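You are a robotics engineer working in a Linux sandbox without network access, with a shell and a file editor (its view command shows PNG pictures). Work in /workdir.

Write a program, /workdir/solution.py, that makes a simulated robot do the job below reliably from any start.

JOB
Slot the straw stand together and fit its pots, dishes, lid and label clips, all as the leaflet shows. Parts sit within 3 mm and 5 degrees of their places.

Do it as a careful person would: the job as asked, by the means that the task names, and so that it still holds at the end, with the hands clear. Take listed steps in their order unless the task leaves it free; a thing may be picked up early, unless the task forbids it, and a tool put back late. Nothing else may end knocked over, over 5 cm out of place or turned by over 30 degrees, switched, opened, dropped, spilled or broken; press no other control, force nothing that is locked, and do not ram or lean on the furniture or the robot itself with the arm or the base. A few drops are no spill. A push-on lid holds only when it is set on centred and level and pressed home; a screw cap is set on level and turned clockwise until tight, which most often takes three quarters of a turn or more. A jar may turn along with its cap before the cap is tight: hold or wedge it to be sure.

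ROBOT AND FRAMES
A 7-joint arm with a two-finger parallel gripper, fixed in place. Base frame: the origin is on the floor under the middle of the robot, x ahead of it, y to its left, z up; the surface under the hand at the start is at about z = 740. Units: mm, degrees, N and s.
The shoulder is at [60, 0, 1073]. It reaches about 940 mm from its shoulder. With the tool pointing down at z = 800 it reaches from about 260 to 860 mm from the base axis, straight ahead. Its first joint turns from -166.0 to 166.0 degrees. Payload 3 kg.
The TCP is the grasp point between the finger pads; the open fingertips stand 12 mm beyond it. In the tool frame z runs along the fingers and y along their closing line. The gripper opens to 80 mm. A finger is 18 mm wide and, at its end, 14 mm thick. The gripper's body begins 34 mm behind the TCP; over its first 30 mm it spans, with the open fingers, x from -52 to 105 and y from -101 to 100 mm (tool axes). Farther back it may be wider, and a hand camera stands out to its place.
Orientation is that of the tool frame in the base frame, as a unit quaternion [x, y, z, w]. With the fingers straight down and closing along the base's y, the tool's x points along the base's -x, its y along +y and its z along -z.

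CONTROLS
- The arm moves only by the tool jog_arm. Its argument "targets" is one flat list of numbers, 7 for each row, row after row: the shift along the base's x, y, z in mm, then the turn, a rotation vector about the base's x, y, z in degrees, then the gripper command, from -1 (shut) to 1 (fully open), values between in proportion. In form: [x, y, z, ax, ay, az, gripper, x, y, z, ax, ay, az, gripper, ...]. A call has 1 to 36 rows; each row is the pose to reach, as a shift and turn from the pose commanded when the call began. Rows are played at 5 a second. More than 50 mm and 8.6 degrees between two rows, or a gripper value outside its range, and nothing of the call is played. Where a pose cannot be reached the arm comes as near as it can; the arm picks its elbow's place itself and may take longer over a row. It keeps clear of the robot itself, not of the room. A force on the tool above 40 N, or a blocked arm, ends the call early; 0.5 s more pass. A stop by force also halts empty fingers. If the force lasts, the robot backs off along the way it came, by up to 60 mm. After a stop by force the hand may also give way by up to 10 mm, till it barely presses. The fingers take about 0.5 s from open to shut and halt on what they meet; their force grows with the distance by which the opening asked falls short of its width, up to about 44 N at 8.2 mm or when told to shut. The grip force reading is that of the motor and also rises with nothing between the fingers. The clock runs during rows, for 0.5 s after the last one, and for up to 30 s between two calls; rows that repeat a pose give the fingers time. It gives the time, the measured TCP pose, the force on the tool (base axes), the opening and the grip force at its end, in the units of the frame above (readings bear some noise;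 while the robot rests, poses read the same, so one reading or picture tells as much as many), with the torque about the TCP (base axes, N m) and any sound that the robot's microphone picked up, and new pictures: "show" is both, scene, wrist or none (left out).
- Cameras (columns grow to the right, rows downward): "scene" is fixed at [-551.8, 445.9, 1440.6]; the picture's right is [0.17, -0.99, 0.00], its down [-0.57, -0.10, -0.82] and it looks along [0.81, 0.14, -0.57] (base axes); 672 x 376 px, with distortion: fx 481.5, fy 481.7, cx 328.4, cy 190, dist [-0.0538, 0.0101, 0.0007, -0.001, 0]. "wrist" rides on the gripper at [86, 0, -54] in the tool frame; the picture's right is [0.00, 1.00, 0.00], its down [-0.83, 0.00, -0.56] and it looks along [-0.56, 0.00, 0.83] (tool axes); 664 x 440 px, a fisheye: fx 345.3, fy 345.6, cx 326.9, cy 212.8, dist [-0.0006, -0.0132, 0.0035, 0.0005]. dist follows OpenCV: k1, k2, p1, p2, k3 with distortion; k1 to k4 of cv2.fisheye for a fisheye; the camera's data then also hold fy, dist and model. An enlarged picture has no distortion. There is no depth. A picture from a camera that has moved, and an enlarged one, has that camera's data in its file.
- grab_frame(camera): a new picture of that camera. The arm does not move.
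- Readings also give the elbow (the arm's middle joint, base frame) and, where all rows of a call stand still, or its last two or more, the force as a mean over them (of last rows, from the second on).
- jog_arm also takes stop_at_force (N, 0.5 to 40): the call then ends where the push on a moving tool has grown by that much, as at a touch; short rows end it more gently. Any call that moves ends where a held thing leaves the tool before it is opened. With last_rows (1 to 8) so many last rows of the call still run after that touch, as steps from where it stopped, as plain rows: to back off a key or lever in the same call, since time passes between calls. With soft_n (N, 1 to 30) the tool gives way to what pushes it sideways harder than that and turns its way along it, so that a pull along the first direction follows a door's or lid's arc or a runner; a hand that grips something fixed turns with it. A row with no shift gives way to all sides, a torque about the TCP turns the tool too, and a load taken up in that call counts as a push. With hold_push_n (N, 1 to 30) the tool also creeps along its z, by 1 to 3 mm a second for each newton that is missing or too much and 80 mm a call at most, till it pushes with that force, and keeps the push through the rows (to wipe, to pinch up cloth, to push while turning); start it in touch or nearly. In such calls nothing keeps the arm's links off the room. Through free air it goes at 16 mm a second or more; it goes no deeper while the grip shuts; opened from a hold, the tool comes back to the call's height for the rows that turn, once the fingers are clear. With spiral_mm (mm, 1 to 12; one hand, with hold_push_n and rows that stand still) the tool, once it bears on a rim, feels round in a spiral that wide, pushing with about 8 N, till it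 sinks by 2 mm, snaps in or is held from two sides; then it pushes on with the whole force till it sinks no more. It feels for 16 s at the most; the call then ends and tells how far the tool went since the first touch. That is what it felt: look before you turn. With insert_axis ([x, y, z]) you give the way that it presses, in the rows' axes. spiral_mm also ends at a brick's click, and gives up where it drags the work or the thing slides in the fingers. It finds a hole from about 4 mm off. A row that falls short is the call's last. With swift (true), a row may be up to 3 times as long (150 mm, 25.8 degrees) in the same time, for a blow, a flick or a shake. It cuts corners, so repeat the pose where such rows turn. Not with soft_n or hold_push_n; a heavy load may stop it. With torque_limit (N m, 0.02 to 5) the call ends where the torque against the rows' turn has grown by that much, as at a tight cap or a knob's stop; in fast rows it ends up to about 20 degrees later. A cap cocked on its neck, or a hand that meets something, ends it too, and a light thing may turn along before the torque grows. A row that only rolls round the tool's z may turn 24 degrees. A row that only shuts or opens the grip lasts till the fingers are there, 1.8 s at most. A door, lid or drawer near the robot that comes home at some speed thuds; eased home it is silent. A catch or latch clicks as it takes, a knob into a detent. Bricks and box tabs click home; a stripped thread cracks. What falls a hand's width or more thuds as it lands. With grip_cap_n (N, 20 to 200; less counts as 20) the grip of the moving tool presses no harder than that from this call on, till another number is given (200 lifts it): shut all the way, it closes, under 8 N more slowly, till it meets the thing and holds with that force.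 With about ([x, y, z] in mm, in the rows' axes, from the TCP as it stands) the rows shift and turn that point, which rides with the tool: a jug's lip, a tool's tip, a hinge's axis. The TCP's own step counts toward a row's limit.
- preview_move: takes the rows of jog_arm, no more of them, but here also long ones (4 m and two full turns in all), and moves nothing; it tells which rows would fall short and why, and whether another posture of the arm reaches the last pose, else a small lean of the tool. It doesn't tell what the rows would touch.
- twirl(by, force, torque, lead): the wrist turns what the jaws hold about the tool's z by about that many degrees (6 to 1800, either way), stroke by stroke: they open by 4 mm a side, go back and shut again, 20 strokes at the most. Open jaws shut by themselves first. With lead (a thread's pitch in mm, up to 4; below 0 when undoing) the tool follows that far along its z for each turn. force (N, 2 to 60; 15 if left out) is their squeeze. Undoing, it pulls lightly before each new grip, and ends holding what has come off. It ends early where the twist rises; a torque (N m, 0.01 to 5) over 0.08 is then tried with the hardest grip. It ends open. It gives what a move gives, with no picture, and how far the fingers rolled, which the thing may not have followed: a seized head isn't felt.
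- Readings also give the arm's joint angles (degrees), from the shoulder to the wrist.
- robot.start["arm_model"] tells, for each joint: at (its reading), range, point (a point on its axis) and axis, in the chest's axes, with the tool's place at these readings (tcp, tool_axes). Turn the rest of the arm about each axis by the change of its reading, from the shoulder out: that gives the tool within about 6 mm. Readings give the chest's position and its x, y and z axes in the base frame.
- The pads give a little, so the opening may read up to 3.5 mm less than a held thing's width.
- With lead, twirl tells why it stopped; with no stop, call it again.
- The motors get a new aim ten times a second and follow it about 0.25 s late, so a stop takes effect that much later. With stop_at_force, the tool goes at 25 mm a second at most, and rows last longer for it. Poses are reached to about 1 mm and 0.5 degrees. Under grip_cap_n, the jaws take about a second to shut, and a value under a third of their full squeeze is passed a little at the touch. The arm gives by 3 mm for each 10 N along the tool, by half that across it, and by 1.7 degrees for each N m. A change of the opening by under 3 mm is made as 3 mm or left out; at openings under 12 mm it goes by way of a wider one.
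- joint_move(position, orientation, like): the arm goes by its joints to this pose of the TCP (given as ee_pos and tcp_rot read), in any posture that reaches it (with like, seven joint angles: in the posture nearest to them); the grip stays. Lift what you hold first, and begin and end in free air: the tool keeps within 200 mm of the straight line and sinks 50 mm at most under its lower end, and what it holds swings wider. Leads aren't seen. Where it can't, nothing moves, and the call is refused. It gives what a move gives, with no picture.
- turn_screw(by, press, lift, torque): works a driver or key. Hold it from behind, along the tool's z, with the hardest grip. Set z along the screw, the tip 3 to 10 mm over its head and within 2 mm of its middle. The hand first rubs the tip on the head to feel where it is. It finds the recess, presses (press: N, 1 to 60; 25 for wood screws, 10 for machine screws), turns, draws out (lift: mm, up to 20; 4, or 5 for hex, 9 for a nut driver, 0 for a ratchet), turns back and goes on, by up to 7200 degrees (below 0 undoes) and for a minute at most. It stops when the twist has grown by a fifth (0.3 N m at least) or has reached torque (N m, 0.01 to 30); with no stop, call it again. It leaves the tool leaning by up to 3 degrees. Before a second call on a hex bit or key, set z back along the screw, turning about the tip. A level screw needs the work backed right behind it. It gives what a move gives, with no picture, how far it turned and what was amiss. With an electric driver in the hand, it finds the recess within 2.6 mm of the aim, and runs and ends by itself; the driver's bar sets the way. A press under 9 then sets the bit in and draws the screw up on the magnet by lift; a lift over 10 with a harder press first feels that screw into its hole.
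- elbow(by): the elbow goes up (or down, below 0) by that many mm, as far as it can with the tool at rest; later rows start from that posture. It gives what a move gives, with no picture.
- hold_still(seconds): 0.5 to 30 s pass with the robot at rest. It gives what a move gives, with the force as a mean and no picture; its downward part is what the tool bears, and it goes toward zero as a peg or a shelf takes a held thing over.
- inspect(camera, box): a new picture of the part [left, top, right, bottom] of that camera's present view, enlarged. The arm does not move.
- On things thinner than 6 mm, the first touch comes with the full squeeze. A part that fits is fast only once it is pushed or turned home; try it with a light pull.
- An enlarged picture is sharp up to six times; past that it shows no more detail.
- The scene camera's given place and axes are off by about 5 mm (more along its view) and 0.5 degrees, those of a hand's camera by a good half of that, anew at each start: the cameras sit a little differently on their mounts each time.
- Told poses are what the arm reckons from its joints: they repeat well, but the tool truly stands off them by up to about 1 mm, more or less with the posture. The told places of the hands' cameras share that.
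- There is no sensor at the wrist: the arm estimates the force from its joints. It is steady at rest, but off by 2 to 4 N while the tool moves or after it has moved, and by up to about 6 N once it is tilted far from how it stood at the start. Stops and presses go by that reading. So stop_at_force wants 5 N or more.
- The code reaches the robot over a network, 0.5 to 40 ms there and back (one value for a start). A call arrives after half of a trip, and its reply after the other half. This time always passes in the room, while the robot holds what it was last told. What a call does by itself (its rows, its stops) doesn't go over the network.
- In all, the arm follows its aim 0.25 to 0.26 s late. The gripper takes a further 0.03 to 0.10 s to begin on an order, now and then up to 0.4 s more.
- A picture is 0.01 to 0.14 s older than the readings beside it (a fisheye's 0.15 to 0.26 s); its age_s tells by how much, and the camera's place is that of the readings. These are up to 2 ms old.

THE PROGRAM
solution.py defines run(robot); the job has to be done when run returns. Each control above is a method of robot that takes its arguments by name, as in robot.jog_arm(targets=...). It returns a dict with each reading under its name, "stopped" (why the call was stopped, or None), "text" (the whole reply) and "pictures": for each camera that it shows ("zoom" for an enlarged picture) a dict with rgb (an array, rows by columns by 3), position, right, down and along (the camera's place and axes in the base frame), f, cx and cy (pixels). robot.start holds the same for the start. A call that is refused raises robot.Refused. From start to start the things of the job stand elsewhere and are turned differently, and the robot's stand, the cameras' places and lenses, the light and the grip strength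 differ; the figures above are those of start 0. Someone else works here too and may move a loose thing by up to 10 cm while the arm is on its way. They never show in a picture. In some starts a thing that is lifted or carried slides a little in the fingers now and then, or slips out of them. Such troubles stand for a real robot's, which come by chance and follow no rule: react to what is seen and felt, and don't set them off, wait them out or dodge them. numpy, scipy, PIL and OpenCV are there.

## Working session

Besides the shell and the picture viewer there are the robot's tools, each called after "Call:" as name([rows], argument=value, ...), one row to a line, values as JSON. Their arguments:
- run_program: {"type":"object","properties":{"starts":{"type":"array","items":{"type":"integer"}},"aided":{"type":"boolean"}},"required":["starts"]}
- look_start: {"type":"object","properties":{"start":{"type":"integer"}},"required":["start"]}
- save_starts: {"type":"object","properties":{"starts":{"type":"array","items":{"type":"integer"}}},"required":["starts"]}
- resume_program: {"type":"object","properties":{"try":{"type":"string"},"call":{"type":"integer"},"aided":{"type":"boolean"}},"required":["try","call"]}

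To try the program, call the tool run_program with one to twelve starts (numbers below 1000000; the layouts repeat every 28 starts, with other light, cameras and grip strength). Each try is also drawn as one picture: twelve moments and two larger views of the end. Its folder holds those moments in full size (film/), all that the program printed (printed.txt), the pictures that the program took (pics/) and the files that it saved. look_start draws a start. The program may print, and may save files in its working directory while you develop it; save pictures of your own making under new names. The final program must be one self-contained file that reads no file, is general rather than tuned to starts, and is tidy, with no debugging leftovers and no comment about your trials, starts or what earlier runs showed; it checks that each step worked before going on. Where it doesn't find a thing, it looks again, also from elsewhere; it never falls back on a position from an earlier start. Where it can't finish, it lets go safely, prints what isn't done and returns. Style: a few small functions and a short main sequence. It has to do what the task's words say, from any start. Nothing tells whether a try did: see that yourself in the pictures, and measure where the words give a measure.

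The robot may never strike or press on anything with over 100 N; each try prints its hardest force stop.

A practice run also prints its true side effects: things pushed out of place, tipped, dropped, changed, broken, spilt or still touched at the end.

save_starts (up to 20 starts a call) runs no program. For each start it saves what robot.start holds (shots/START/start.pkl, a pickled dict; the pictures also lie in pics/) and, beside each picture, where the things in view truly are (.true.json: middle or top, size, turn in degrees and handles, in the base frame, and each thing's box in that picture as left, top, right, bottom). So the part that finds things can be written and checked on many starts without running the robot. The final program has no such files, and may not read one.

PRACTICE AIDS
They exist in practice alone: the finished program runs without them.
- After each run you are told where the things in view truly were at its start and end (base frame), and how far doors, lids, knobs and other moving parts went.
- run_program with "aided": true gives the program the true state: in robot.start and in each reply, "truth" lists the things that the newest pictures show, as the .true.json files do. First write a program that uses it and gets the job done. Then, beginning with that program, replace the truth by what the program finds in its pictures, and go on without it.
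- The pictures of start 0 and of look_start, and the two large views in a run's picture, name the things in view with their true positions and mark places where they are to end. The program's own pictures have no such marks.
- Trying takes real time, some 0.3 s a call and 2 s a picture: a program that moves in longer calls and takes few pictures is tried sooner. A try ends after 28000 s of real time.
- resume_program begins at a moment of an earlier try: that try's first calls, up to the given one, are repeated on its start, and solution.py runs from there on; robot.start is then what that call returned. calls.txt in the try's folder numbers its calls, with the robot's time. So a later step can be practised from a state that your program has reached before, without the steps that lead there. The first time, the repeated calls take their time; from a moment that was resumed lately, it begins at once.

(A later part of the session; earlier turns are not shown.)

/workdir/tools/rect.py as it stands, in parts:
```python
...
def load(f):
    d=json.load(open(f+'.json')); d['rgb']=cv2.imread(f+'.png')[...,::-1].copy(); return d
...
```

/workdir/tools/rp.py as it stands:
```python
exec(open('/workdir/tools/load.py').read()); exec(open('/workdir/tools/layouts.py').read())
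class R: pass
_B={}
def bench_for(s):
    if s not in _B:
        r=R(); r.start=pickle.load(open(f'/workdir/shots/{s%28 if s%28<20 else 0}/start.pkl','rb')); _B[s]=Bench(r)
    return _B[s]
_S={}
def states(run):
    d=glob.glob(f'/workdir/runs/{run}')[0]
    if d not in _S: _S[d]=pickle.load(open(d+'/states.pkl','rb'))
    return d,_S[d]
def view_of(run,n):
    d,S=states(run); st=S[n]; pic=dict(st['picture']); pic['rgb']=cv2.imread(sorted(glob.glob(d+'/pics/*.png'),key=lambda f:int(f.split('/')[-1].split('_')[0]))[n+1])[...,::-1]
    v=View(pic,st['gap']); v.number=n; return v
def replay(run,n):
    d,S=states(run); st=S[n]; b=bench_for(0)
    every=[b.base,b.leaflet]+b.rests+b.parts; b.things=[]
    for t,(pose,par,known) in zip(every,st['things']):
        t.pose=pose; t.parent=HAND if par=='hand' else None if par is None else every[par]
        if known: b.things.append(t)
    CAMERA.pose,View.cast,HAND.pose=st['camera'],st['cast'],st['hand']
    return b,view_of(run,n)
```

```bash
cd /workdir && cat tools/fk.py | head -30; python3 - <<'P'
import pickle,numpy as np
s=pickle.load(open('shots/0/start.pkl','rb'))
m=s['arm_model']; print(m.keys() if isinstance(m,dict) else type(m))
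for j in (m['joints'] if 'joints' in m else m): print(j)
P
```

```text
exec(open('/workdir/tools/rp.py').read())
import re
M=pickle.load(open('/workdir/shots/0/start.pkl','rb'))['arm_model']
def fk(q):
    T=frame(z=1073); out=[]
    for a,a0,p,ax in zip(q,M['at'],M['point'],M['axis']):
        out.append((apply(T,np.array([p]))[0],rotate(T,np.array(ax))))
        T=T@frame(*p)@nudge([0,0,0,*(np.array(ax)*(a-a0))])@frame(*-np.array(p))
    E=np.eye(4); E[:3,:3]=np.array(M['tool_axes']).T; E[:3,3]=M['tcp']
    return out,T@E
if __name__=='__main__':
    rows=[]
    for f in glob.glob('/workdir/runs/01[234]_*/printed.txt'):
        for l in open(f):
            m=re.search(r' j (\[.*\])',l)
            if m:
                q=eval(m[1]); J,T=fk(q); w=J[5][0]; est=wrist_of(T)+SHOULDER; P=to_polar(T)
                lean=np.degrees(np.arccos(-T[2,2]))
                rows.append([lean,q[4],q[5],*(w-est),norm(w-est),85*J[5][1][2],w[2],J[3][0][2],P[0]])
    rows=np.array(rows); rows=rows[np.argsort(-rows[:,6])]
    print('lean j5 j6 dx dy dz dist capz wz elbowz r'); print(rows[:14].round()); print(np.percentile(rows[:,6],[50,80,90,95]))
    J,T=fk([35.0, 80.1, -12.9, 40.0, 45.3, 33.7, -51.7]); print(J[5],J[3][0],wrist_of(T)+SHOULDER,T[:3,3])
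    tb=frame(631,382,758,-42); 
    for k in (-40,0,40,85): print(k,board_shape(120,45.5).distance(apply(inv(tb),(J[5][0]+k*J[5][1])[None])))
    for k in (50,100,200): print('fore',k,board_shape(120,45.5).distance(apply(inv(tb),(J[5][0]-k*J[4][1])[None])))
dict_keys(['at', 'range', 'point', 'axis', 'slides', 'tcp', 'tool_axes'])
at
range
point
axis
slides
tcp
tool_axes
```

```bash
cd /workdir && ls && wc -l src/*.py && cat tools/mk.sh tools/mkdev.sh && cat src/a_geometry.py src/b_vision.py
```

```text
__pycache__
pics
runs
shots
solution.py
src
start0
tools
  211 src/a_geometry.py
  223 src/b_vision.py
  124 src/c_search.py
  137 src/d_arm.py
  180 src/e_plan.py
  269 src/f_bench.py
  295 src/g_work.py
 1439 total
#!/bin/bash
cd /workdir; cat src/*.py "$@" > solution.py; python3 -m py_compile solution.py
#!/bin/bash
cd /workdir; tools/mk.sh tools/dbg.py tools/dev.py "$@"
"""Builds the straw stand as its leaflet shows. Units: mm and degrees; poses are 4x4 matrices."""
from collections import namedtuple
from contextlib import contextmanager, suppress
from functools import lru_cache
from itertools import product

import cv2
import numpy as np
from numpy.linalg import inv, norm
from scipy.spatial import ConvexHull
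from scipy.spatial.distance import cdist
from scipy.spatial.transform import Rotation

TABLE_Z = 740.0
RANDOM = np.random.default_rng(1)


class Mishap(Exception):
    """A step did not go as it should."""


class Lost(Mishap):
    """A thing is not where it was thought to be."""

    def __init__(self, thing, message):
        super().__init__(message)
        self.thing = thing


# ---------------------------------------------------------------- poses and shapes

def frame(x=0.0, y=0.0, z=0.0, yaw=0.0, pitch=0.0, roll=0.0):
    pose = np.eye(4)
    pose[:3, :3] = Rotation.from_euler("ZYX", [yaw, pitch, roll], degrees=True).as_matrix()
    pose[:3, 3] = x, y, z
    return pose


def nudge(steps):
    """The pose(s) of a shift and a rotation vector."""
    rows = np.array(steps, float).reshape(-1, 6)
    poses = np.tile(np.eye(4), (len(rows), 1, 1))
    poses[:, :3, :3] = Rotation.from_rotvec(rows[:, 3:], degrees=True).as_matrix()
    poses[:, :3, 3] = rows[:, :3]
    return poses.reshape(np.shape(steps)[:-1] + (4, 4))


def difference(start, end):
    """The shift and the rotation vector that lead from one pose to another."""
    turn = Rotation.from_matrix(end[:3, :3] @ start[:3, :3].T).as_rotvec(degrees=True)
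    return np.r_[end[:3, 3] - start[:3, 3], turn]


def rotate(pose, vectors):
    return vectors @ np.swapaxes(pose[..., :3, :3], -1, -2)


def apply(pose, points):
    return rotate(pose, points) + pose[..., None, :3, 3]


def unit(vectors):
    return vectors / (norm(vectors, axis=-1, keepdims=True) + 1e-12)


def heading(vector):
    return np.degrees(np.arctan2(vector[1], vector[0]))


def box(xs, ys, zs):
    return np.array(list(product(xs, ys, zs)), float)


def slab(outline, half):
    """An outline in x and z, given a thickness in y."""
    return np.array([(x, y, z) for x, z in outline for y in (-half, half)], float)


class Shape:
    """A union of convex solids, with points along its edges; bevel is their radius outside sharp."""

    def __init__(self, solids, bevel=0.0, sharp=(0, 0), spacing=3.0):
        self.solids, self.corners = solids, np.vstack(solids)
        self.middle = (self.corners.min(0) + self.corners.max(0)) / 2
        self.radius = norm(self.corners - self.middle, axis=1).max()
        hulls = [ConvexHull(solid) for solid in solids]
        faces = [np.unique(hull.equations.round(6), axis=0) for hull in hulls]
        self.planes = np.array([np.resize(f, (max(map(len, faces)), 4)) for f in faces])
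        edges = [row for hull in hulls for row in edge_points(hull, spacing)]
        edges += [row for row in edge_points(ConvexHull(self.corners), spacing) if row[2] @ row[3] > 0.85]
        edges = np.array(edges)
        bare = np.all([self.distance(edges[:, 0] + 0.1 * edges[:, k]) > 0.04 for k in (2, 3)], 0)
        self.edges = edges[bare & (self.distance(edges[:, 0]) < 0.1)]
        self.bevel = bevel * (abs(self.edges[:, 0, :2]) >= sharp).any(1, keepdims=True)

    def seen_from(self, eye):
        """The edge points in sight, their directions, and the way out of the outline (0 at a crease)."""
        point, along, first, second = np.swapaxes(self.edges, 0, 1)
        ray, outward = unit(point - eye), unit(first + second)
        facing = np.array([(first * ray).sum(1), (second * ray).sum(1)]) < 0
        bend = (first * second).sum(1, keepdims=True)
        outline = facing[0] != facing[1]
        keep = (outline | (facing.all(0) & (bend[:, 0] < 0.85))) & (abs((along * ray).sum(1)) < 0.97)
        keep[keep] = ~self.hides(eye, (point + 0.3 * outward)[keep])
        grazing = unit(np.cross(along, ray))
        grazing *= np.sign((grazing * outward).sum(1, keepdims=True)) * outline[:, None]
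        rounding = np.where(outline[:, None], grazing, outward) - (first + second) / (1 + bend)
        return np.stack([point + self.bevel * rounding, along, grazing], 1)[keep]

    def distance(self, points):
        """About how far the points are outside the shape."""
        return (self.planes[..., :3] @ points.T + self.planes[..., 3:]).max(1).min(0)

    def hides(self, eye, points):
        """Which points lie behind the shape as seen from the eye."""
        hidden = norm(np.cross(unit(points - eye), self.middle - eye), axis=1) < self.radius
        rays = points[hidden] - eye
        slope = self.planes[..., :3] @ rays.T + 1e-9
        crossing = -(self.planes[..., :3] @ eye + self.planes[..., 3])[..., None] / slope
        enter = np.where(slope < 0, crossing, 0).max(1)
        leave = np.where(slope > 0, crossing, 1).min(1)
        hidden[hidden] = (enter < np.minimum(leave, 1 - 1 / norm(rays, axis=1))).any(0)
        return hidden


def edge_points(hull, spacing):
    """Yields point, direction and both face normals along the edges of a convex solid."""
    for face, (corners, neighbours) in enumerate(zip(hull.simplices, hull.neighbors)):
        for k, other in enumerate(neighbours):
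            first, second = hull.equations[[face, other], :3]
            start, end = hull.points[np.delete(corners, k)]
            if other > face and first @ second < 0.995:
                count = int(norm(end - start) / spacing + 0.3)
                for share in (np.arange(count) + 0.5) / max(count, 1):
                    yield start + share * (end - start), unit(end - start), first, second


@lru_cache(maxsize=None)
def merged(*shapes_and_poses):
    """One shape made of several, each given with its pose as a tuple."""
    return Shape([apply(np.reshape(pose, (4, 4)), solid) for shape, pose in shapes_and_poses for solid in shape.solids])


def base_shape():
    lands = [[(-108, 8), (-108, 18), (-89.7, 18), (-88.3, 16), (-88.3, 8)],
             [(-79.7, 8), (-79.7, 16), (-78.3, 18), (-5.7, 18), (-4.3, 16), (-4.3, 8)]]
    solids = [slab(land, 67.4) * (side, 1, 1) for land in lands for side in (1, -1)]
    solids += [box((-108, 108), (67.4 * side, 78 * side), (8, 18)) for side in (1, -1)]
    return Shape(solids + [box((-108, 108), (-78, 78), (0, 8))], 1.3, sharp=(100, 72))


def panel_shape():
    teeth = [[(-67, 28), (-67, 44.2), (-65.2, 46), (-60.1, 46), (-58.3, 44.2), (-58.3, 28)],
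             [(-49.7, 28), (-49.7, 44.2), (-47.9, 46), (-14.1, 76), (-12.3, 74.2), (-12.3, 28)],
             [(-3.7, 43), (-3.7, 74.2), (-1.9, 76), (47.9, 100), (49.7, 98.2), (49.7, 43)],
             [(58.3, 55), (58.3, 98.2), (60.1, 100), (65.2, 100), (67, 98.2), (67, 55)]]
    steps = [box((x, 67), (-4, 4), zs) for x, zs in ((-67, (0, 28)), (-12.3, (28, 43)), (49.7, (43, 55)))]
    return Shape([slab(tooth, 4) for tooth in teeth] + steps)


def board_shape(height, slot):
    teeth = [slab([(a, slot), (a, 1.8), (a + 1.8, 0), (b - 1.8, 0), (b, 1.8), (b, slot)], 4)
             for a, b in ((-102, -88.3), (-79.7, -4.3), (4.3, 79.7), (88.3, 102))]
    return Shape(teeth + [box((-102, 102), (-4, 4), (slot, height))])


def tub_shape(width, height, radius, bevel):
    """An open, slightly tapered box with round corners and a wall of 3 mm."""
    def ring(inset, z):
        low = 1 - z / height
        half, round_by = np.array([37 - 1.3 * low, width / 2 - 2.1 * low]) - inset, max(radius - 1.8 * low - inset, 1)
        return np.array([(*(half - round_by) * signs + round_by * np.array([np.cos(angle), np.sin(angle)]), z)
                         for k, signs in enumerate(((1, 1), (-1, 1), (-1, -1), (1, -1)))
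                         for angle in np.radians(90 * k + np.arange(0, 91, 30))])
    rings = np.array([ring(inset, z) for inset in (0, 3) for z in (0, height)])
    walls = [rings[:, [k - 1, k]].reshape(-1, 3) for k in range(16)]
    return Shape(walls + [np.vstack([ring(1, 0), ring(1, 3)])], bevel)


def lid_shape():
    circle = [(np.cos(angle), np.sin(angle)) for angle in np.radians(np.arange(0, 360, 22.5))]
    knob = [np.array([(r * c, r * s, z) for z in zs for c, s in circle]) for r, zs in ((7, (12, 20)), (8.6, (20, 29)))]
    return Shape([box((-33, 33), (-13.6, 13.6), (0, 8)), box((-36.8, 36.8), (-18, 18), (8, 12))] + knob, 1.0)


def clip_shape():
    legs = [box((-30.7, 30.7), (4.2 * side, 7.3 * side), (0, 12)) for side in (1, -1)]
    return Shape(legs + [box((-30.7, 30.7), (-7.3, 7.3), (12, 34))])


def rest_shape():
    bars = [box((33.5 * side, 49.5 * side), ys, (8, 22)) for side in (1, -1)
            for ys in ((-73, -56.5), (-47.5, -4.5), (4.5, 47.5), (56.5, 73))]
    return Shape(bars + [box((-65, 65), (-75, 75), (0, 8))], 0.8)


def leaflet_shape():
    return Shape([slab([(-66, 0), (-64, 0), (66, 265), (68, 265)], 210)], spacing=6.0)


@lru_cache(maxsize=None)
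def hand_shape(gap, with_camera=False):
    """The gripper in the tool's frame."""
    finger = [box((-9, 9), (0, 14.5), (-6, 12)),
              np.vstack([box((-9, 9), (7, 15.5), [-6]), box((-10.5, 10.5), (17, 26), [-22])]),
              box((-10.5, 10.5), (11, 26), (-22, -34))]
    body = [box((-21, 21), (-101, 101), (-34, -115)), box((-45, 45), (-45, 45), (-90, -260)),
            box((-52, -29), (-22, 22), (-45, -82))]
    camera = [box((72, 106), (-15, 15), (-48, -85)), box((20, 90), (-6, 6), (-68, -100))]
    fingers = [(solid + (0, gap / 2, 0)) * (1, side, 1) for solid in finger for side in (1, -1)]
    return Shape(fingers + body + camera * with_camera, spacing=4.0)


# ---------------------------------------------------------------- pictures and model fitting

LENS = frame(86.2, 0, -54.1) @ frame(pitch=-34.2) @ frame(yaw=90)  # the wrist camera in the tool's frame
COLOURS = {  # a stretch of (log red/green, log green/blue), counted from the table's, and its width
    "wood": ((0.10, 0.18), (0.23, 0.43), 0.06), "brown": ((0.20, 0.17), (0.45, 0.55), 0.06),
    "yellow": ((0.18, 0.60), (0.45, 2.60), 0.14), "green": ((-0.25, 0.15), (-1.60, 1.10), 0.16),
    "white": ((0.00, 0.02), (0.04, 0.08), 0.06), "black": ((0.00, -0.06), (0.03, 0.02), 0.08)}


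class Thing:
    """A shape with a pose, which is relative to its parent: another thing, or the room."""

    def __init__(self, name, shape=None, colour=None, pose=None, parent=None):
        self.name, self.shape, self.colour, self.pose, self.parent = name, shape, colour, pose, parent

    def world(self, view=None):
        if self is HAND and view:
            return view.hand
        return self.parent.world(view) @ self.pose if self.parent else self.pose

    def attach(self, parent):
        self.pose, self.parent = inv(parent.world()) @ self.world() if parent else self.world(), parent

    def rides_on(self, other):
        return self is other or bool(self.parent and self.parent.rides_on(other))


HAND = Thing("hand", pose=np.eye(4))
CAMERA = Thing("camera", pose=LENS, parent=HAND)


class View:
    """A picture of the wrist camera, with the hand's pose and shape at that moment."""
    cast = np.zeros(2)

    def __init__(self, picture, gap):
        told = np.eye(4)
        told[:3] = np.array([picture[key] for key in ("right", "down", "along", "position")]).T
        self.hand, self.fingers = told @ inv(LENS), hand_shape(round(gap))
        self.focal = np.array([picture["f"], picture.get("fy", picture["f"])])
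        self.centre = np.array([picture["cx"], picture["cy"]])
        self.fisheye = picture["dist"] if picture.get("model") == "fisheye" else None
        self.rgb = cv2.GaussianBlur(picture["rgb"].astype(np.float32), (0, 0), 0.8)

    def project(self, points):
        """Pixels of points given in the camera's frame."""
        if self.fisheye is None:
            return self.centre + self.focal * points[..., :2] / np.maximum(points[..., 2:], 1e-3)
        side = np.hypot(points[..., :1], points[..., 1:2]) + 1e-9
        angle = np.arctan2(side, points[..., 2:])
        bent = angle * np.polyval([*self.fisheye[::-1], 1], angle ** 2)
        return self.centre + self.focal * points[..., :2] * bent / side

    def placing(self, thing):
        """The thing's pose in the camera's frame."""
        return inv(CAMERA.world(self)) @ thing.world(self)

    def inside(self, pixels, margin=3):
        height, width = self.rgb.shape[:2]
        return (pixels >= margin).all(-1) & (pixels < (width - margin, height - margin)).all(-1)

    def clear(self, pixels, margin):
        """Whether the pixels are in the part of the picture that the hand leaves free."""
        return self.inside(pixels, margin) & (pixels[..., 1] < self.project(np.array([0, 0.4, 1]))[1] - margin)

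    def shows(self, placings, shape, margin=20):
        return self.clear(self.project(apply(placings, shape.middle[None]))[..., 0, :], margin)

    def hidden(self, points, things):
        """Which points, given in the camera's frame, lie behind the hand or one of the things."""
        hidden = np.zeros(len(points), bool)
        for shape, thing in [(self.fingers, HAND)] + [(t.shape, t) for t in things]:
            back = inv(self.placing(thing))
            hidden |= shape.hides(back[:3, 3], apply(back, points))
        return hidden


def sample(image, pixels):
    flat = pixels.astype(np.float32).reshape(len(pixels), -1, 2)
    found = cv2.remap(image, flat, None, cv2.INTER_LINEAR)
    return found.reshape(*pixels.shape[:-1], -1)


def chroma(rgb):
    return -np.diff(np.log(rgb + 3))


def likeness(rgb, colour):
    """From 0 to 1, how much the pixels are of this colour."""
    start, end, width = COLOURS[colour]
    offset, stretch = chroma(rgb) - View.cast - start, np.subtract(end, start)
    offset -= np.clip(offset @ stretch / (stretch @ stretch), 0, 1)[..., None] * stretch
    return 1 / (1 + (norm(offset, axis=-1) / width) ** 4)


def visible_edges(view, thing, things):
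    """The thing's edges that the view should show, in the thing's frame."""
    placing = view.placing(thing)
    edges = thing.shape.seen_from(inv(placing)[:3, 3])
    edges = edges[view.inside(view.project(apply(placing, edges[:, 0])), 6)]
    return edges[~view.hidden(apply(placing, edges[:, 0] + edges[:, 2] / 2), [t for t in things if t is not thing])]


class Trace:
    """The picture's edges, up to span pixels to either side of each point of a thing's edges."""

    def __init__(self, view, thing, edges, span):
        self.view, self.thing, self.points = view, thing, edges[:, 0]
        placing = view.placing(thing)
        seen, along, out = apply(placing, edges[:, 0]), rotate(placing, edges[:, 1]), rotate(placing, edges[:, 2])
        self.outline, self.pixels = out.any(1), view.project(seen)
        tangents = unit(view.project(seen + along) - self.pixels)
        across = view.project(seen + np.where(self.outline[:, None], out, unit(np.cross(seen, along)))) - self.pixels
        scale = (across * tangents[:, ::-1] * (1, -1)).sum(1, keepdims=True)
        self.normals, self.scale = tangents[:, ::-1] * (1, -1) * np.sign(scale), abs(scale[:, 0])
        steps = np.arange(-span - 3, span + 4)
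        lines = self.pixels[:, None] + steps[:, None] * self.normals[:, None]
        profile = np.mean([sample(view.rgb, lines + k * tangents[:, None]) for k in (-2, 0, 2)], 0)
        slope = norm(np.gradient(profile, axis=1), axis=2) / (profile.mean(2) + 25)
        left, here, right = slope[:, 2:-4], slope[:, 3:-3], slope[:, 4:-2]
        alike = likeness(profile, thing.colour)
        inner, outer = np.maximum(alike[:, :-6], alike[:, 1:-5]), alike[:, 6:]
        colour = np.where(self.outline[:, None], 0.15 + 0.85 * inner * (1 - 0.4 * outer), 0.15 + 0.35 * inner)
        self.strength = (here >= left) * (here > right) * (here > 0.012) * here / (here + 0.03) * colour
        self.offsets = steps[3:-3] + 0.5 * (left - right) / np.minimum(left - 2 * here + right, -1e-9)

    def shifts(self):
        """How many pixels each point has moved across its edge since the trace was taken."""
        pixels = self.view.project(apply(self.view.placing(self.thing), self.points))
        return ((pixels - self.pixels) * self.normals).sum(1)


def survey_edges(shown, views, things, span, place, size):
    """Traces the edges of the shown things, and finds how they move with each of the size steps of place."""
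    edges = [(view, thing, visible_edges(view, thing, things)) for view in views for thing in shown]
    traces = [Trace(*edge, span) for edge in edges if len(edge[2])]
    if not traces:
        raise Lost(shown[0], f"the {shown[0].name} is out of sight")
    slopes = []
    for step in 0.01 * np.eye(size + 1, size):
        place(step)
        slopes.append(np.concatenate([trace.shifts() for trace in traces]) / 0.01)
    return [np.transpose(slopes[:-1])] + [np.concatenate([getattr(trace, name) for trace in traces])
                                          for name in ("scale", "outline", "strength", "offsets")]


def fit(shown, freedom, views, things, reaches=(2, 1, 0.5, 0.4)):
    """Adjusts poses until the edges of the shown things lie on the nearest ones in the views.

    freedom maps a thing to (pivot, spread): it may shift and turn about the pivot, a frame of
    its own, by about spread. Returns the share of the expected outline that was seen."""
    starts, steps = {thing: thing.pose for thing in freedom}, np.zeros(6 * len(freedom))

    def place(change):
        for (thing, (pivot, spread)), step in zip(freedom.items(), (steps + change).reshape(-1, 6)):
            thing.pose = starts[thing] @ pivot @ nudge(step * spread) @ inv(pivot)

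    for reach in reaches:
        slopes, scale, outline, strength, offsets = survey_edges(shown, views, things, int(6 + 8 * reach), place, len(steps))
        merit = strength * np.exp(-0.5 * (offsets / np.maximum(reach * scale, 1.5)[:, None]) ** 2)
        found, target = merit.max(1) > 0.04, offsets[np.arange(len(merit)), merit.argmax(1)]
        noise, change = np.hypot(0.15 * scale, 0.4), np.zeros_like(steps)
        for _ in range(6):
            miss = (slopes @ change - target) / np.maximum(0.6 * reach * scale, 1.5 * noise)
            weighted = slopes.T * found * (0.4 + 0.6 * outline) / (3 * noise * (1 + miss ** 2)) ** 2
            change = np.linalg.solve(weighted @ slopes + np.eye(len(steps)), weighted @ target - steps)
        place(change)
        steps += change
    return float((found * outline * (abs(slopes @ change - target) < 3 * noise)).sum() / max(outline.sum(), 20))


def support(thing, views, things):
    """By how many points the thing's edges that the views bear out outweigh those that are missing."""
    traces = [Trace(view, thing, edges, 6) for view in views if len(edges := visible_edges(view, thing, things))]
    total = 0.0
    for trace in traces:
        near = abs(trace.offsets) < 2.5 * np.hypot(0.15 * trace.scale, 0.4)[:, None]
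        found = (near * trace.strength).max(1) > 0.04
        total += np.where(found, 1, np.where(trace.outline, -2, -0.5)).sum()
    return total


def leap(shown, thing, pivot, spread, views, things):
    """Tries many poses of a thing within spread; takes one, and says so, if clearly more edges bear it out."""
    start, span = thing.pose, 60

    def place(step):
        thing.pose = start @ pivot @ nudge(step * spread) @ inv(pivot)

    slopes, scale, _, strength, _ = survey_edges(shown, views, things, span, place, 6)
    some = slice(None, None, len(scale) // 500 + 1)
    slopes, scale, strength = slopes[some], scale[some], strength[some]
    trials = RANDOM.normal(size=(3000, 6)) * RANDOM.uniform(0.2, 1.3, (3000, 1))
    for width, count in ((1.2, 40), (0.8, 20), (0.5, 10), (0.35, 5), (0.35, 1)):
        sigma, support = np.maximum(width * scale, 1.2)[:, None], np.zeros_like(strength)
        for k in range(-12, 13):
            support = np.maximum(support, np.roll(strength, k, 1) * np.exp(-0.5 * (k / sigma) ** 2))
        support[:, [0, -1]] = 0
        index = np.clip(np.rint(trials @ slopes.T) + span, 0, 2 * span).astype(int)
        merit = support[np.arange(len(scale)), index].sum(1) - 0.3 * norm(trials, axis=1)
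        best = trials[np.argsort(-merit)[:count]]
        scatter = inv((slopes / sigma).T @ (slopes / sigma) * 12 / len(scale) + 10 * np.eye(6))
        trials = np.vstack([best, np.repeat(best, 800 // count, 0) + RANDOM.multivariate_normal(np.zeros(6), scatter, 800)])
    gain = merit.max() - support[:, span].sum()
    LEAPS.append((round(gain, 1), round(support[:, span].sum()), (best[0] * spread).round(1)))  #DBG
    better = gain > 1.5 + 0.025 * merit.max()
    place(best[0] * better)
    return better


def refit(shown, thing, pivot, play, views, things):
    """Fits a thing near its pose, and farther off where the views ask for that."""
    spread, roam = play
    for _ in range(3):
        share = fit(shown, {thing: (pivot, spread)}, views, things)
        if not leap(shown, thing, pivot, roam, views, things):
            break
    return share


LEAPS = []  #DBG
```

```bash
cd /workdir && cat src/c_search.py src/d_arm.py
```

```text
# ---------------------------------------------------------------- searching for things

QUARTER_TURNS = nudge(np.c_[np.zeros((24, 3)), Rotation.create_group("O").as_rotvec(degrees=True)])


@lru_cache(maxsize=None)
def sketch(shape, direction):
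    """Eighty points of the outline as it is seen from about this direction."""
    edges = shape.seen_from(shape.middle + 350 * unit(np.array(direction) + 0.05))
    edges = edges[edges[:, 2].any(1)]
    return edges[np.linspace(0, len(edges) - 1, 80).astype(int)]


def unexplained(view, known, through):
    """Masks of the edges and of the areas that are not the known things'; their areas count by through."""
    edges, areas = np.ones((2, *view.rgb.shape[:2]), np.float32)
    for thing in known:
        placing = view.placing(thing)
        if view.shows(placing, thing.shape, -100):
            hull = cv2.convexHull(view.project(apply(placing, thing.shape.edges[:, 0])).astype(np.int32))
            lines = [hull]
            if through and thing.name != "leaflet":
                seen = visible_edges(view, thing, known)
                lines = list(view.project(apply(placing, seen[:, :1] + [[-1.5], [1.5]] * seen[:, 1:2])).astype(np.int32))
            cv2.fillPoly(edges, lines, 0)
            cv2.fillPoly(areas, [hull], through)
    return cv2.erode(edges, np.ones((5, 5))), areas


def evidence(views, colours, known, blurs, through=0.0):
    """For each blur, a map of each view: new edges that border these colours (as doubled angles), and the colours."""
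    levels = [{} for _ in blurs]
    for view in views:
        slopes = [cv2.Sobel(np.log(view.rgb + 20), cv2.CV_32F, *order) / 8 for order in ((1, 0), (0, 1))]
        doubled = ((slopes[0] + 1j * slopes[1]) ** 2).sum(2)
        alike = np.max([likeness(view.rgb, colour) for colour in colours], 0).astype(np.float32)
        edges, areas = unexplained(view, known, through)
        doubled *= cv2.dilate(alike, np.ones((5, 5))) * edges / (abs(doubled) + 0.03 ** 2)
        layers = np.dstack([doubled.real, doubled.imag, abs(doubled)]).astype(np.float32)
        for maps, blur in zip(levels, blurs):
            maps[view] = np.dstack([cv2.GaussianBlur(layers, (0, 0), blur), cv2.GaussianBlur(alike * areas, (0, 0), blur / 2)])
    return levels


def scores(shape, poses, maps):
    """How well the shape at each of the poses lies on the edges in the maps of the views."""
    total, count = np.zeros(len(poses)), np.zeros(len(poses))
    for view, image in maps.items():
        placings = inv(CAMERA.world(view)) @ poses
        chosen = np.flatnonzero(view.shows(placings, shape))
        count[chosen] += 1
        for some in np.array_split(chosen, len(chosen) // 2000 + 1) if len(chosen) else ():
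            placing = placings[some]
            eyes = np.round(4 * unit(inv(placing)[:, :3, 3] - shape.middle))
            directions, index = np.unique(eyes, axis=0, return_inverse=True)
            point, along, out = np.moveaxis(np.array([sketch(shape, tuple(d)) for d in directions])[index.ravel()], 2, 0)
            pixels, ahead, within = (view.project(apply(placing, p)) for p in (point, point + along, point - 3 * out))
            x, y = np.moveaxis(unit(ahead - pixels), 2, 0)
            found = sample(image, pixels)
            edge = found[..., 0] * (y * y - x * x) - found[..., 1] * 2 * x * y
            total[some] += edge.mean(1) * (0.3 + sample(image, within)[..., 3].mean(1))
    return total / (count + 0.3)


def climb(shape, poses, maps, pivot, spread, tries=40):
    """Improves each of the poses by ever smaller random steps about the pivot."""
    for size in 0.78 ** np.arange(8):
        steps = RANDOM.normal(size=(len(poses), tries, 6)) * spread * size * (np.arange(tries) > 0)[:, None]
        trials = poses[:, None] @ pivot @ nudge(steps * (RANDOM.random(steps.shape) < 0.7)) @ inv(pivot)
        merit = scores(shape, trials.reshape(-1, 4, 4), maps).reshape(len(poses), -1)
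        poses = trials[np.arange(len(poses)), merit.argmax(1)]
    return poses[np.argsort(-merit.max(1))]


def distinct(shape, poses, count):
    """The first poses that put the shape at different places."""
    kept = []
    while len(poses) and len(kept) < count:
        kept.append(poses[0])
        shift = norm(apply(poses, shape.corners[::4]) - apply(poses[0], shape.corners[::4]), axis=2)
        poses = poses[shift.mean(1) > 12]
    return np.array(kept)


def busiest(shape, spots, heights, maps):
    """The points, at these heights over the spots, round which the views agree on most new edges."""
    points = np.vstack([np.c_[spots, np.full(len(spots), TABLE_Z + height)] for height in heights])
    total, count = np.zeros(len(points)), np.zeros(len(points))
    for view, image in maps.items():
        pixels = view.project(apply(inv(CAMERA.world(view)), points))
        busy = cv2.GaussianBlur(image[..., 2] * (0.2 + image[..., 3]), (0, 0), shape.radius / 4)
        seen = view.clear(pixels, 10)
        total[seen] += np.sqrt(busy[tuple(pixels[seen, ::-1].astype(int).T)])
        count += seen
    return points[np.argsort(-total / (count + 0.5))[:int(900 + (shape.radius / 3.5) ** 2)]]


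def standing_pose(shape, colours, spots, yaws, views, known):
    """The likeliest pose of a shape that stands upright at one of the spots, and its score."""
    rough, fine = evidence(views, colours, known, (3.0, 1.2))
    middles = busiest(shape, spots, shape.middle[2:], rough)
    turns = [frame(yaw=yaw) @ frame(*-shape.middle) for yaw in np.arange(*yaws, np.clip(700 / shape.radius, 4, 14))]
    poses = (nudge(np.c_[middles, 0 * middles])[:, None] @ turns).reshape(-1, 4, 4)
    poses = distinct(shape, poses[np.argsort(-scores(shape, poses, rough))[:1500]], 16)
    poses = climb(shape, poses, fine, np.eye(4), (4, 4, 0, 0, 0, 250 / shape.radius))
    return poses[0], scores(shape, poses[:1], fine)[0]


def fallen_poses(shape, colour, spots, views, known, count=60000):
    """Likely poses of a shape that lies in any way, and on anything, at one of the spots."""
    levels = evidence(views, [colour], known, (6.0, 3.0, 1.2), through=0.4)
    middles = busiest(shape, spots, range(5, 160, 10), levels[0])
    middles = middles[(RANDOM.random(count) ** 2 * len(middles)).astype(int)]
    tilts = RANDOM.normal(size=(count, 6)) * (0, 0, 0, 1, 1, 0) * RANDOM.choice([0, 10, 40], (count, 1))
    places = nudge(np.c_[middles, np.zeros((count, 2)), RANDOM.uniform(0, 360, count)])
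    poses = places @ nudge(tilts) @ RANDOM.choice(QUARTER_TURNS, count) @ frame(*-shape.middle)
    poses[:, 2, 3] += np.maximum(TABLE_Z - apply(poses, shape.corners[::3])[..., 2].min(1), 0)
    poses = poses[np.argsort(-scores(shape, poses, levels[0]))[:4000]]
    for maps, kept, size, tries in zip(levels, (250, 60, 24), (10, 5, 2), (16, 30, 40)):
        spread = np.repeat([size, 70 * size / shape.radius], 3)
        poses = climb(shape, distinct(shape, poses, kept), maps, frame(*shape.middle), spread, tries)
    return distinct(shape, poses, 8)


# ---------------------------------------------------------------- the arm

SHOULDER = np.array([60.0, 0.0, 1073.0])
DOWN = frame(pitch=180)


def raised(pose, height):
    return frame(z=height) @ pose


def to_polar(pose):
    """Radius, bearing and height of the tool, its turn from the bearing, and two angles of lean."""
    offset = pose[:3, 3] - SHOULDER
    _, _, sine, cosine = Rotation.from_matrix((pose @ DOWN)[:3, :3]).as_quat()
    yaw = np.degrees(2 * np.arctan2(sine, cosine))
    lean = difference(DOWN, frame(yaw=-yaw) @ pose)[3:5]
    return np.r_[norm(offset[:2]), heading(offset), pose[2, 3], (yaw - heading(offset) + 135) % 360 - 135, lean]


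def from_polar(radius, bearing, height, turn, lean_x=0.0, lean_y=0.0):
    place = frame(*SHOULDER[:2], height, bearing) @ frame(radius, yaw=turn)
    return place @ nudge([0, 0, 0, lean_x, lean_y, 0]) @ DOWN


def wrist_of(pose):
    """Where the wrist is, seen from the shoulder; the arm stretches to 719 mm."""
    tool, outward = pose[:3, 2], unit((pose[:3, 3] - SHOULDER) * (1, 1, 0))
    return pose[:3, 3] - SHOULDER - 207 * tool - 88 * unit(outward - (outward @ tool) * tool)


def within_reach(pose):
    """Whether the arm gets the tool there with its elbow up and its wrist clear of its limits."""
    wrist, tool, outward = wrist_of(pose), pose[:3, 2], unit((pose[:3, 3] - SHOULDER) * (1, 1, 0))
    stretch = norm(wrist)
    forearm = np.arcsin(wrist[2] / stretch) - np.arccos(min((stretch ** 2 + 47500) / (786 * stretch), 1)) - 0.21
    bend = np.degrees(forearm - np.arctan2(tool[2], tool @ outward))
    return 250 < stretch < 717 and bend > -15 and -100 < to_polar(pose)[3] < 190


def drawn_in(pose):
    """The pose, brought as much nearer as the arm's length asks."""
    excess = max(norm(wrist_of(pose)) - 717, 0)
    return frame(*-excess * unit((pose[:3, 3] - SHOULDER) * (1, 1, 0))) @ pose


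def leg(start, end):
    """Poses on a way round the arm's base from one polar place to another, with a halt at the end."""
    change = end - start
    length = norm([change[0], change[2], np.radians(change[1]) * max(start[0], end[0])])
    turn = abs(change[1] + change[3]) + norm(change[4:])
    count = int(max(length / 40, turn / 7.5)) + 1
    return [drawn_in(from_polar(*(start + change * min(k / count, 1)))) for k in range(1, count + 2)]


def straight(start, goal, step):
    """Poses on the straight way from start to goal, with a halt at the end."""
    change, pivot = difference(start, goal), frame(*start[:3, 3])
    count = int(max(norm(change[:3]) / step, norm(change[3:]) / 5)) + 1
    return [pivot @ nudge(change * min(k / count, 1)) @ inv(pivot) @ start for k in range(1, count + 2)]


class Arm:
    """Moves the hand and takes pictures; HAND.pose follows it."""

    def __init__(self, robot):
        self.robot, self.opening, self.moved = robot, 80.0, False
        self.bias = np.eye(4)
        self.read(robot.start)
        self.wide = self.view(robot.start["pictures"]["wrist"])

    def read(self, reply):
        self.reply, self.gap = reply, reply["finger_gap"]
        self.told = frame(*reply["ee_pos"])
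        self.told[:3, :3] = Rotation.from_quat(reply["tcp_rot"]).as_matrix()
        HAND.pose = self.told @ self.bias

    def view(self, picture):
        view = View(picture, self.gap)
        self.bias, HAND.pose = inv(self.told) @ view.hand, view.hand
        return view

    def look(self, points=None):
        """The wrist camera's whole picture, or an enlarged one of these points."""
        if self.moved:
            self.moved = False
            self.read(self.robot.hold_still(seconds=0.5))
        if points is None:
            return self.view(self.robot.grab_frame(camera="wrist")["pictures"]["wrist"])
        size = np.array(self.wide.rgb.shape[1::-1]) * (1, 0.85)
        pixels = np.clip(self.wide.project(apply(inv(CAMERA.world()), points)), 0, size)
        half = np.clip(np.ptp(pixels, axis=0).max() / 2 + 25, 60, size[1] / 2)
        middle = np.clip((pixels.min(0) + pixels.max(0)) / 2, half, size - half)
        corners = [int(value) for value in (*(middle - half), *(middle + half))]
        return self.view(self.robot.inspect(camera="wrist", box=corners)["pictures"]["zoom"])

    def follow(self, poses, **options):
        """Moves through the poses; tells why the move was stopped, if it was."""
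        self.moved = True
        for first in range(0, len(poses), 22):
            rows = [[*difference(HAND.pose, pose), self.opening / 40 - 1] for pose in poses[first:first + 22]]
            self.read(self.robot.jog_arm(targets=np.ravel(rows).tolist(), **options))
            if self.reply["stopped"]:
                return self.reply["stopped"]
        return None

    def move(self, poses, **options):
        """Moves through the poses, where nothing should be in the way."""
        stopped = self.follow(poses, **options)
        if stopped:
            raise Mishap(stopped)

    def feel(self, poses, force):
        """Moves through the poses until something pushes back with this force."""
        stopped = self.follow(poses, stop_at_force=force)
        if stopped and "force" not in stopped:
            raise Mishap(stopped)

    def line(self, goal, step=25.0, **options):
        self.move(straight(HAND.pose, goal, step), **options)

    def lift(self, height):
        self.line(drawn_in(raised(HAND.pose, height)), 10)

    def travel(self, goal, floor):
        """Goes up till the tool is at floor or higher, across, and down to the goal."""
        stops = [to_polar(HAND.pose), to_polar(goal)]
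        stops[1:1] = [np.r_[stop[:2], max(stop[2], floor), stop[3:]] for stop in stops]
        if abs(stops[0][1] - stops[-1][1]) > 12 or abs(stops[0][3] - stops[-1][3]) > 25:
            stops[2:2] = [np.r_[np.clip(stop[0], 480, 640), stop[1:4], np.clip(stop[4:], -20, 20)] for stop in stops[1:3]]
        self.move([pose for start, end in zip(stops, stops[1:]) if norm(end - start) > 0.5 for pose in leg(start, end)])

    def grip(self, opening):
        """Drives the fingers to this opening, on the spot."""
        self.opening = float(np.clip(opening, 0, 80))
        self.follow([HAND.pose] * 3)
```

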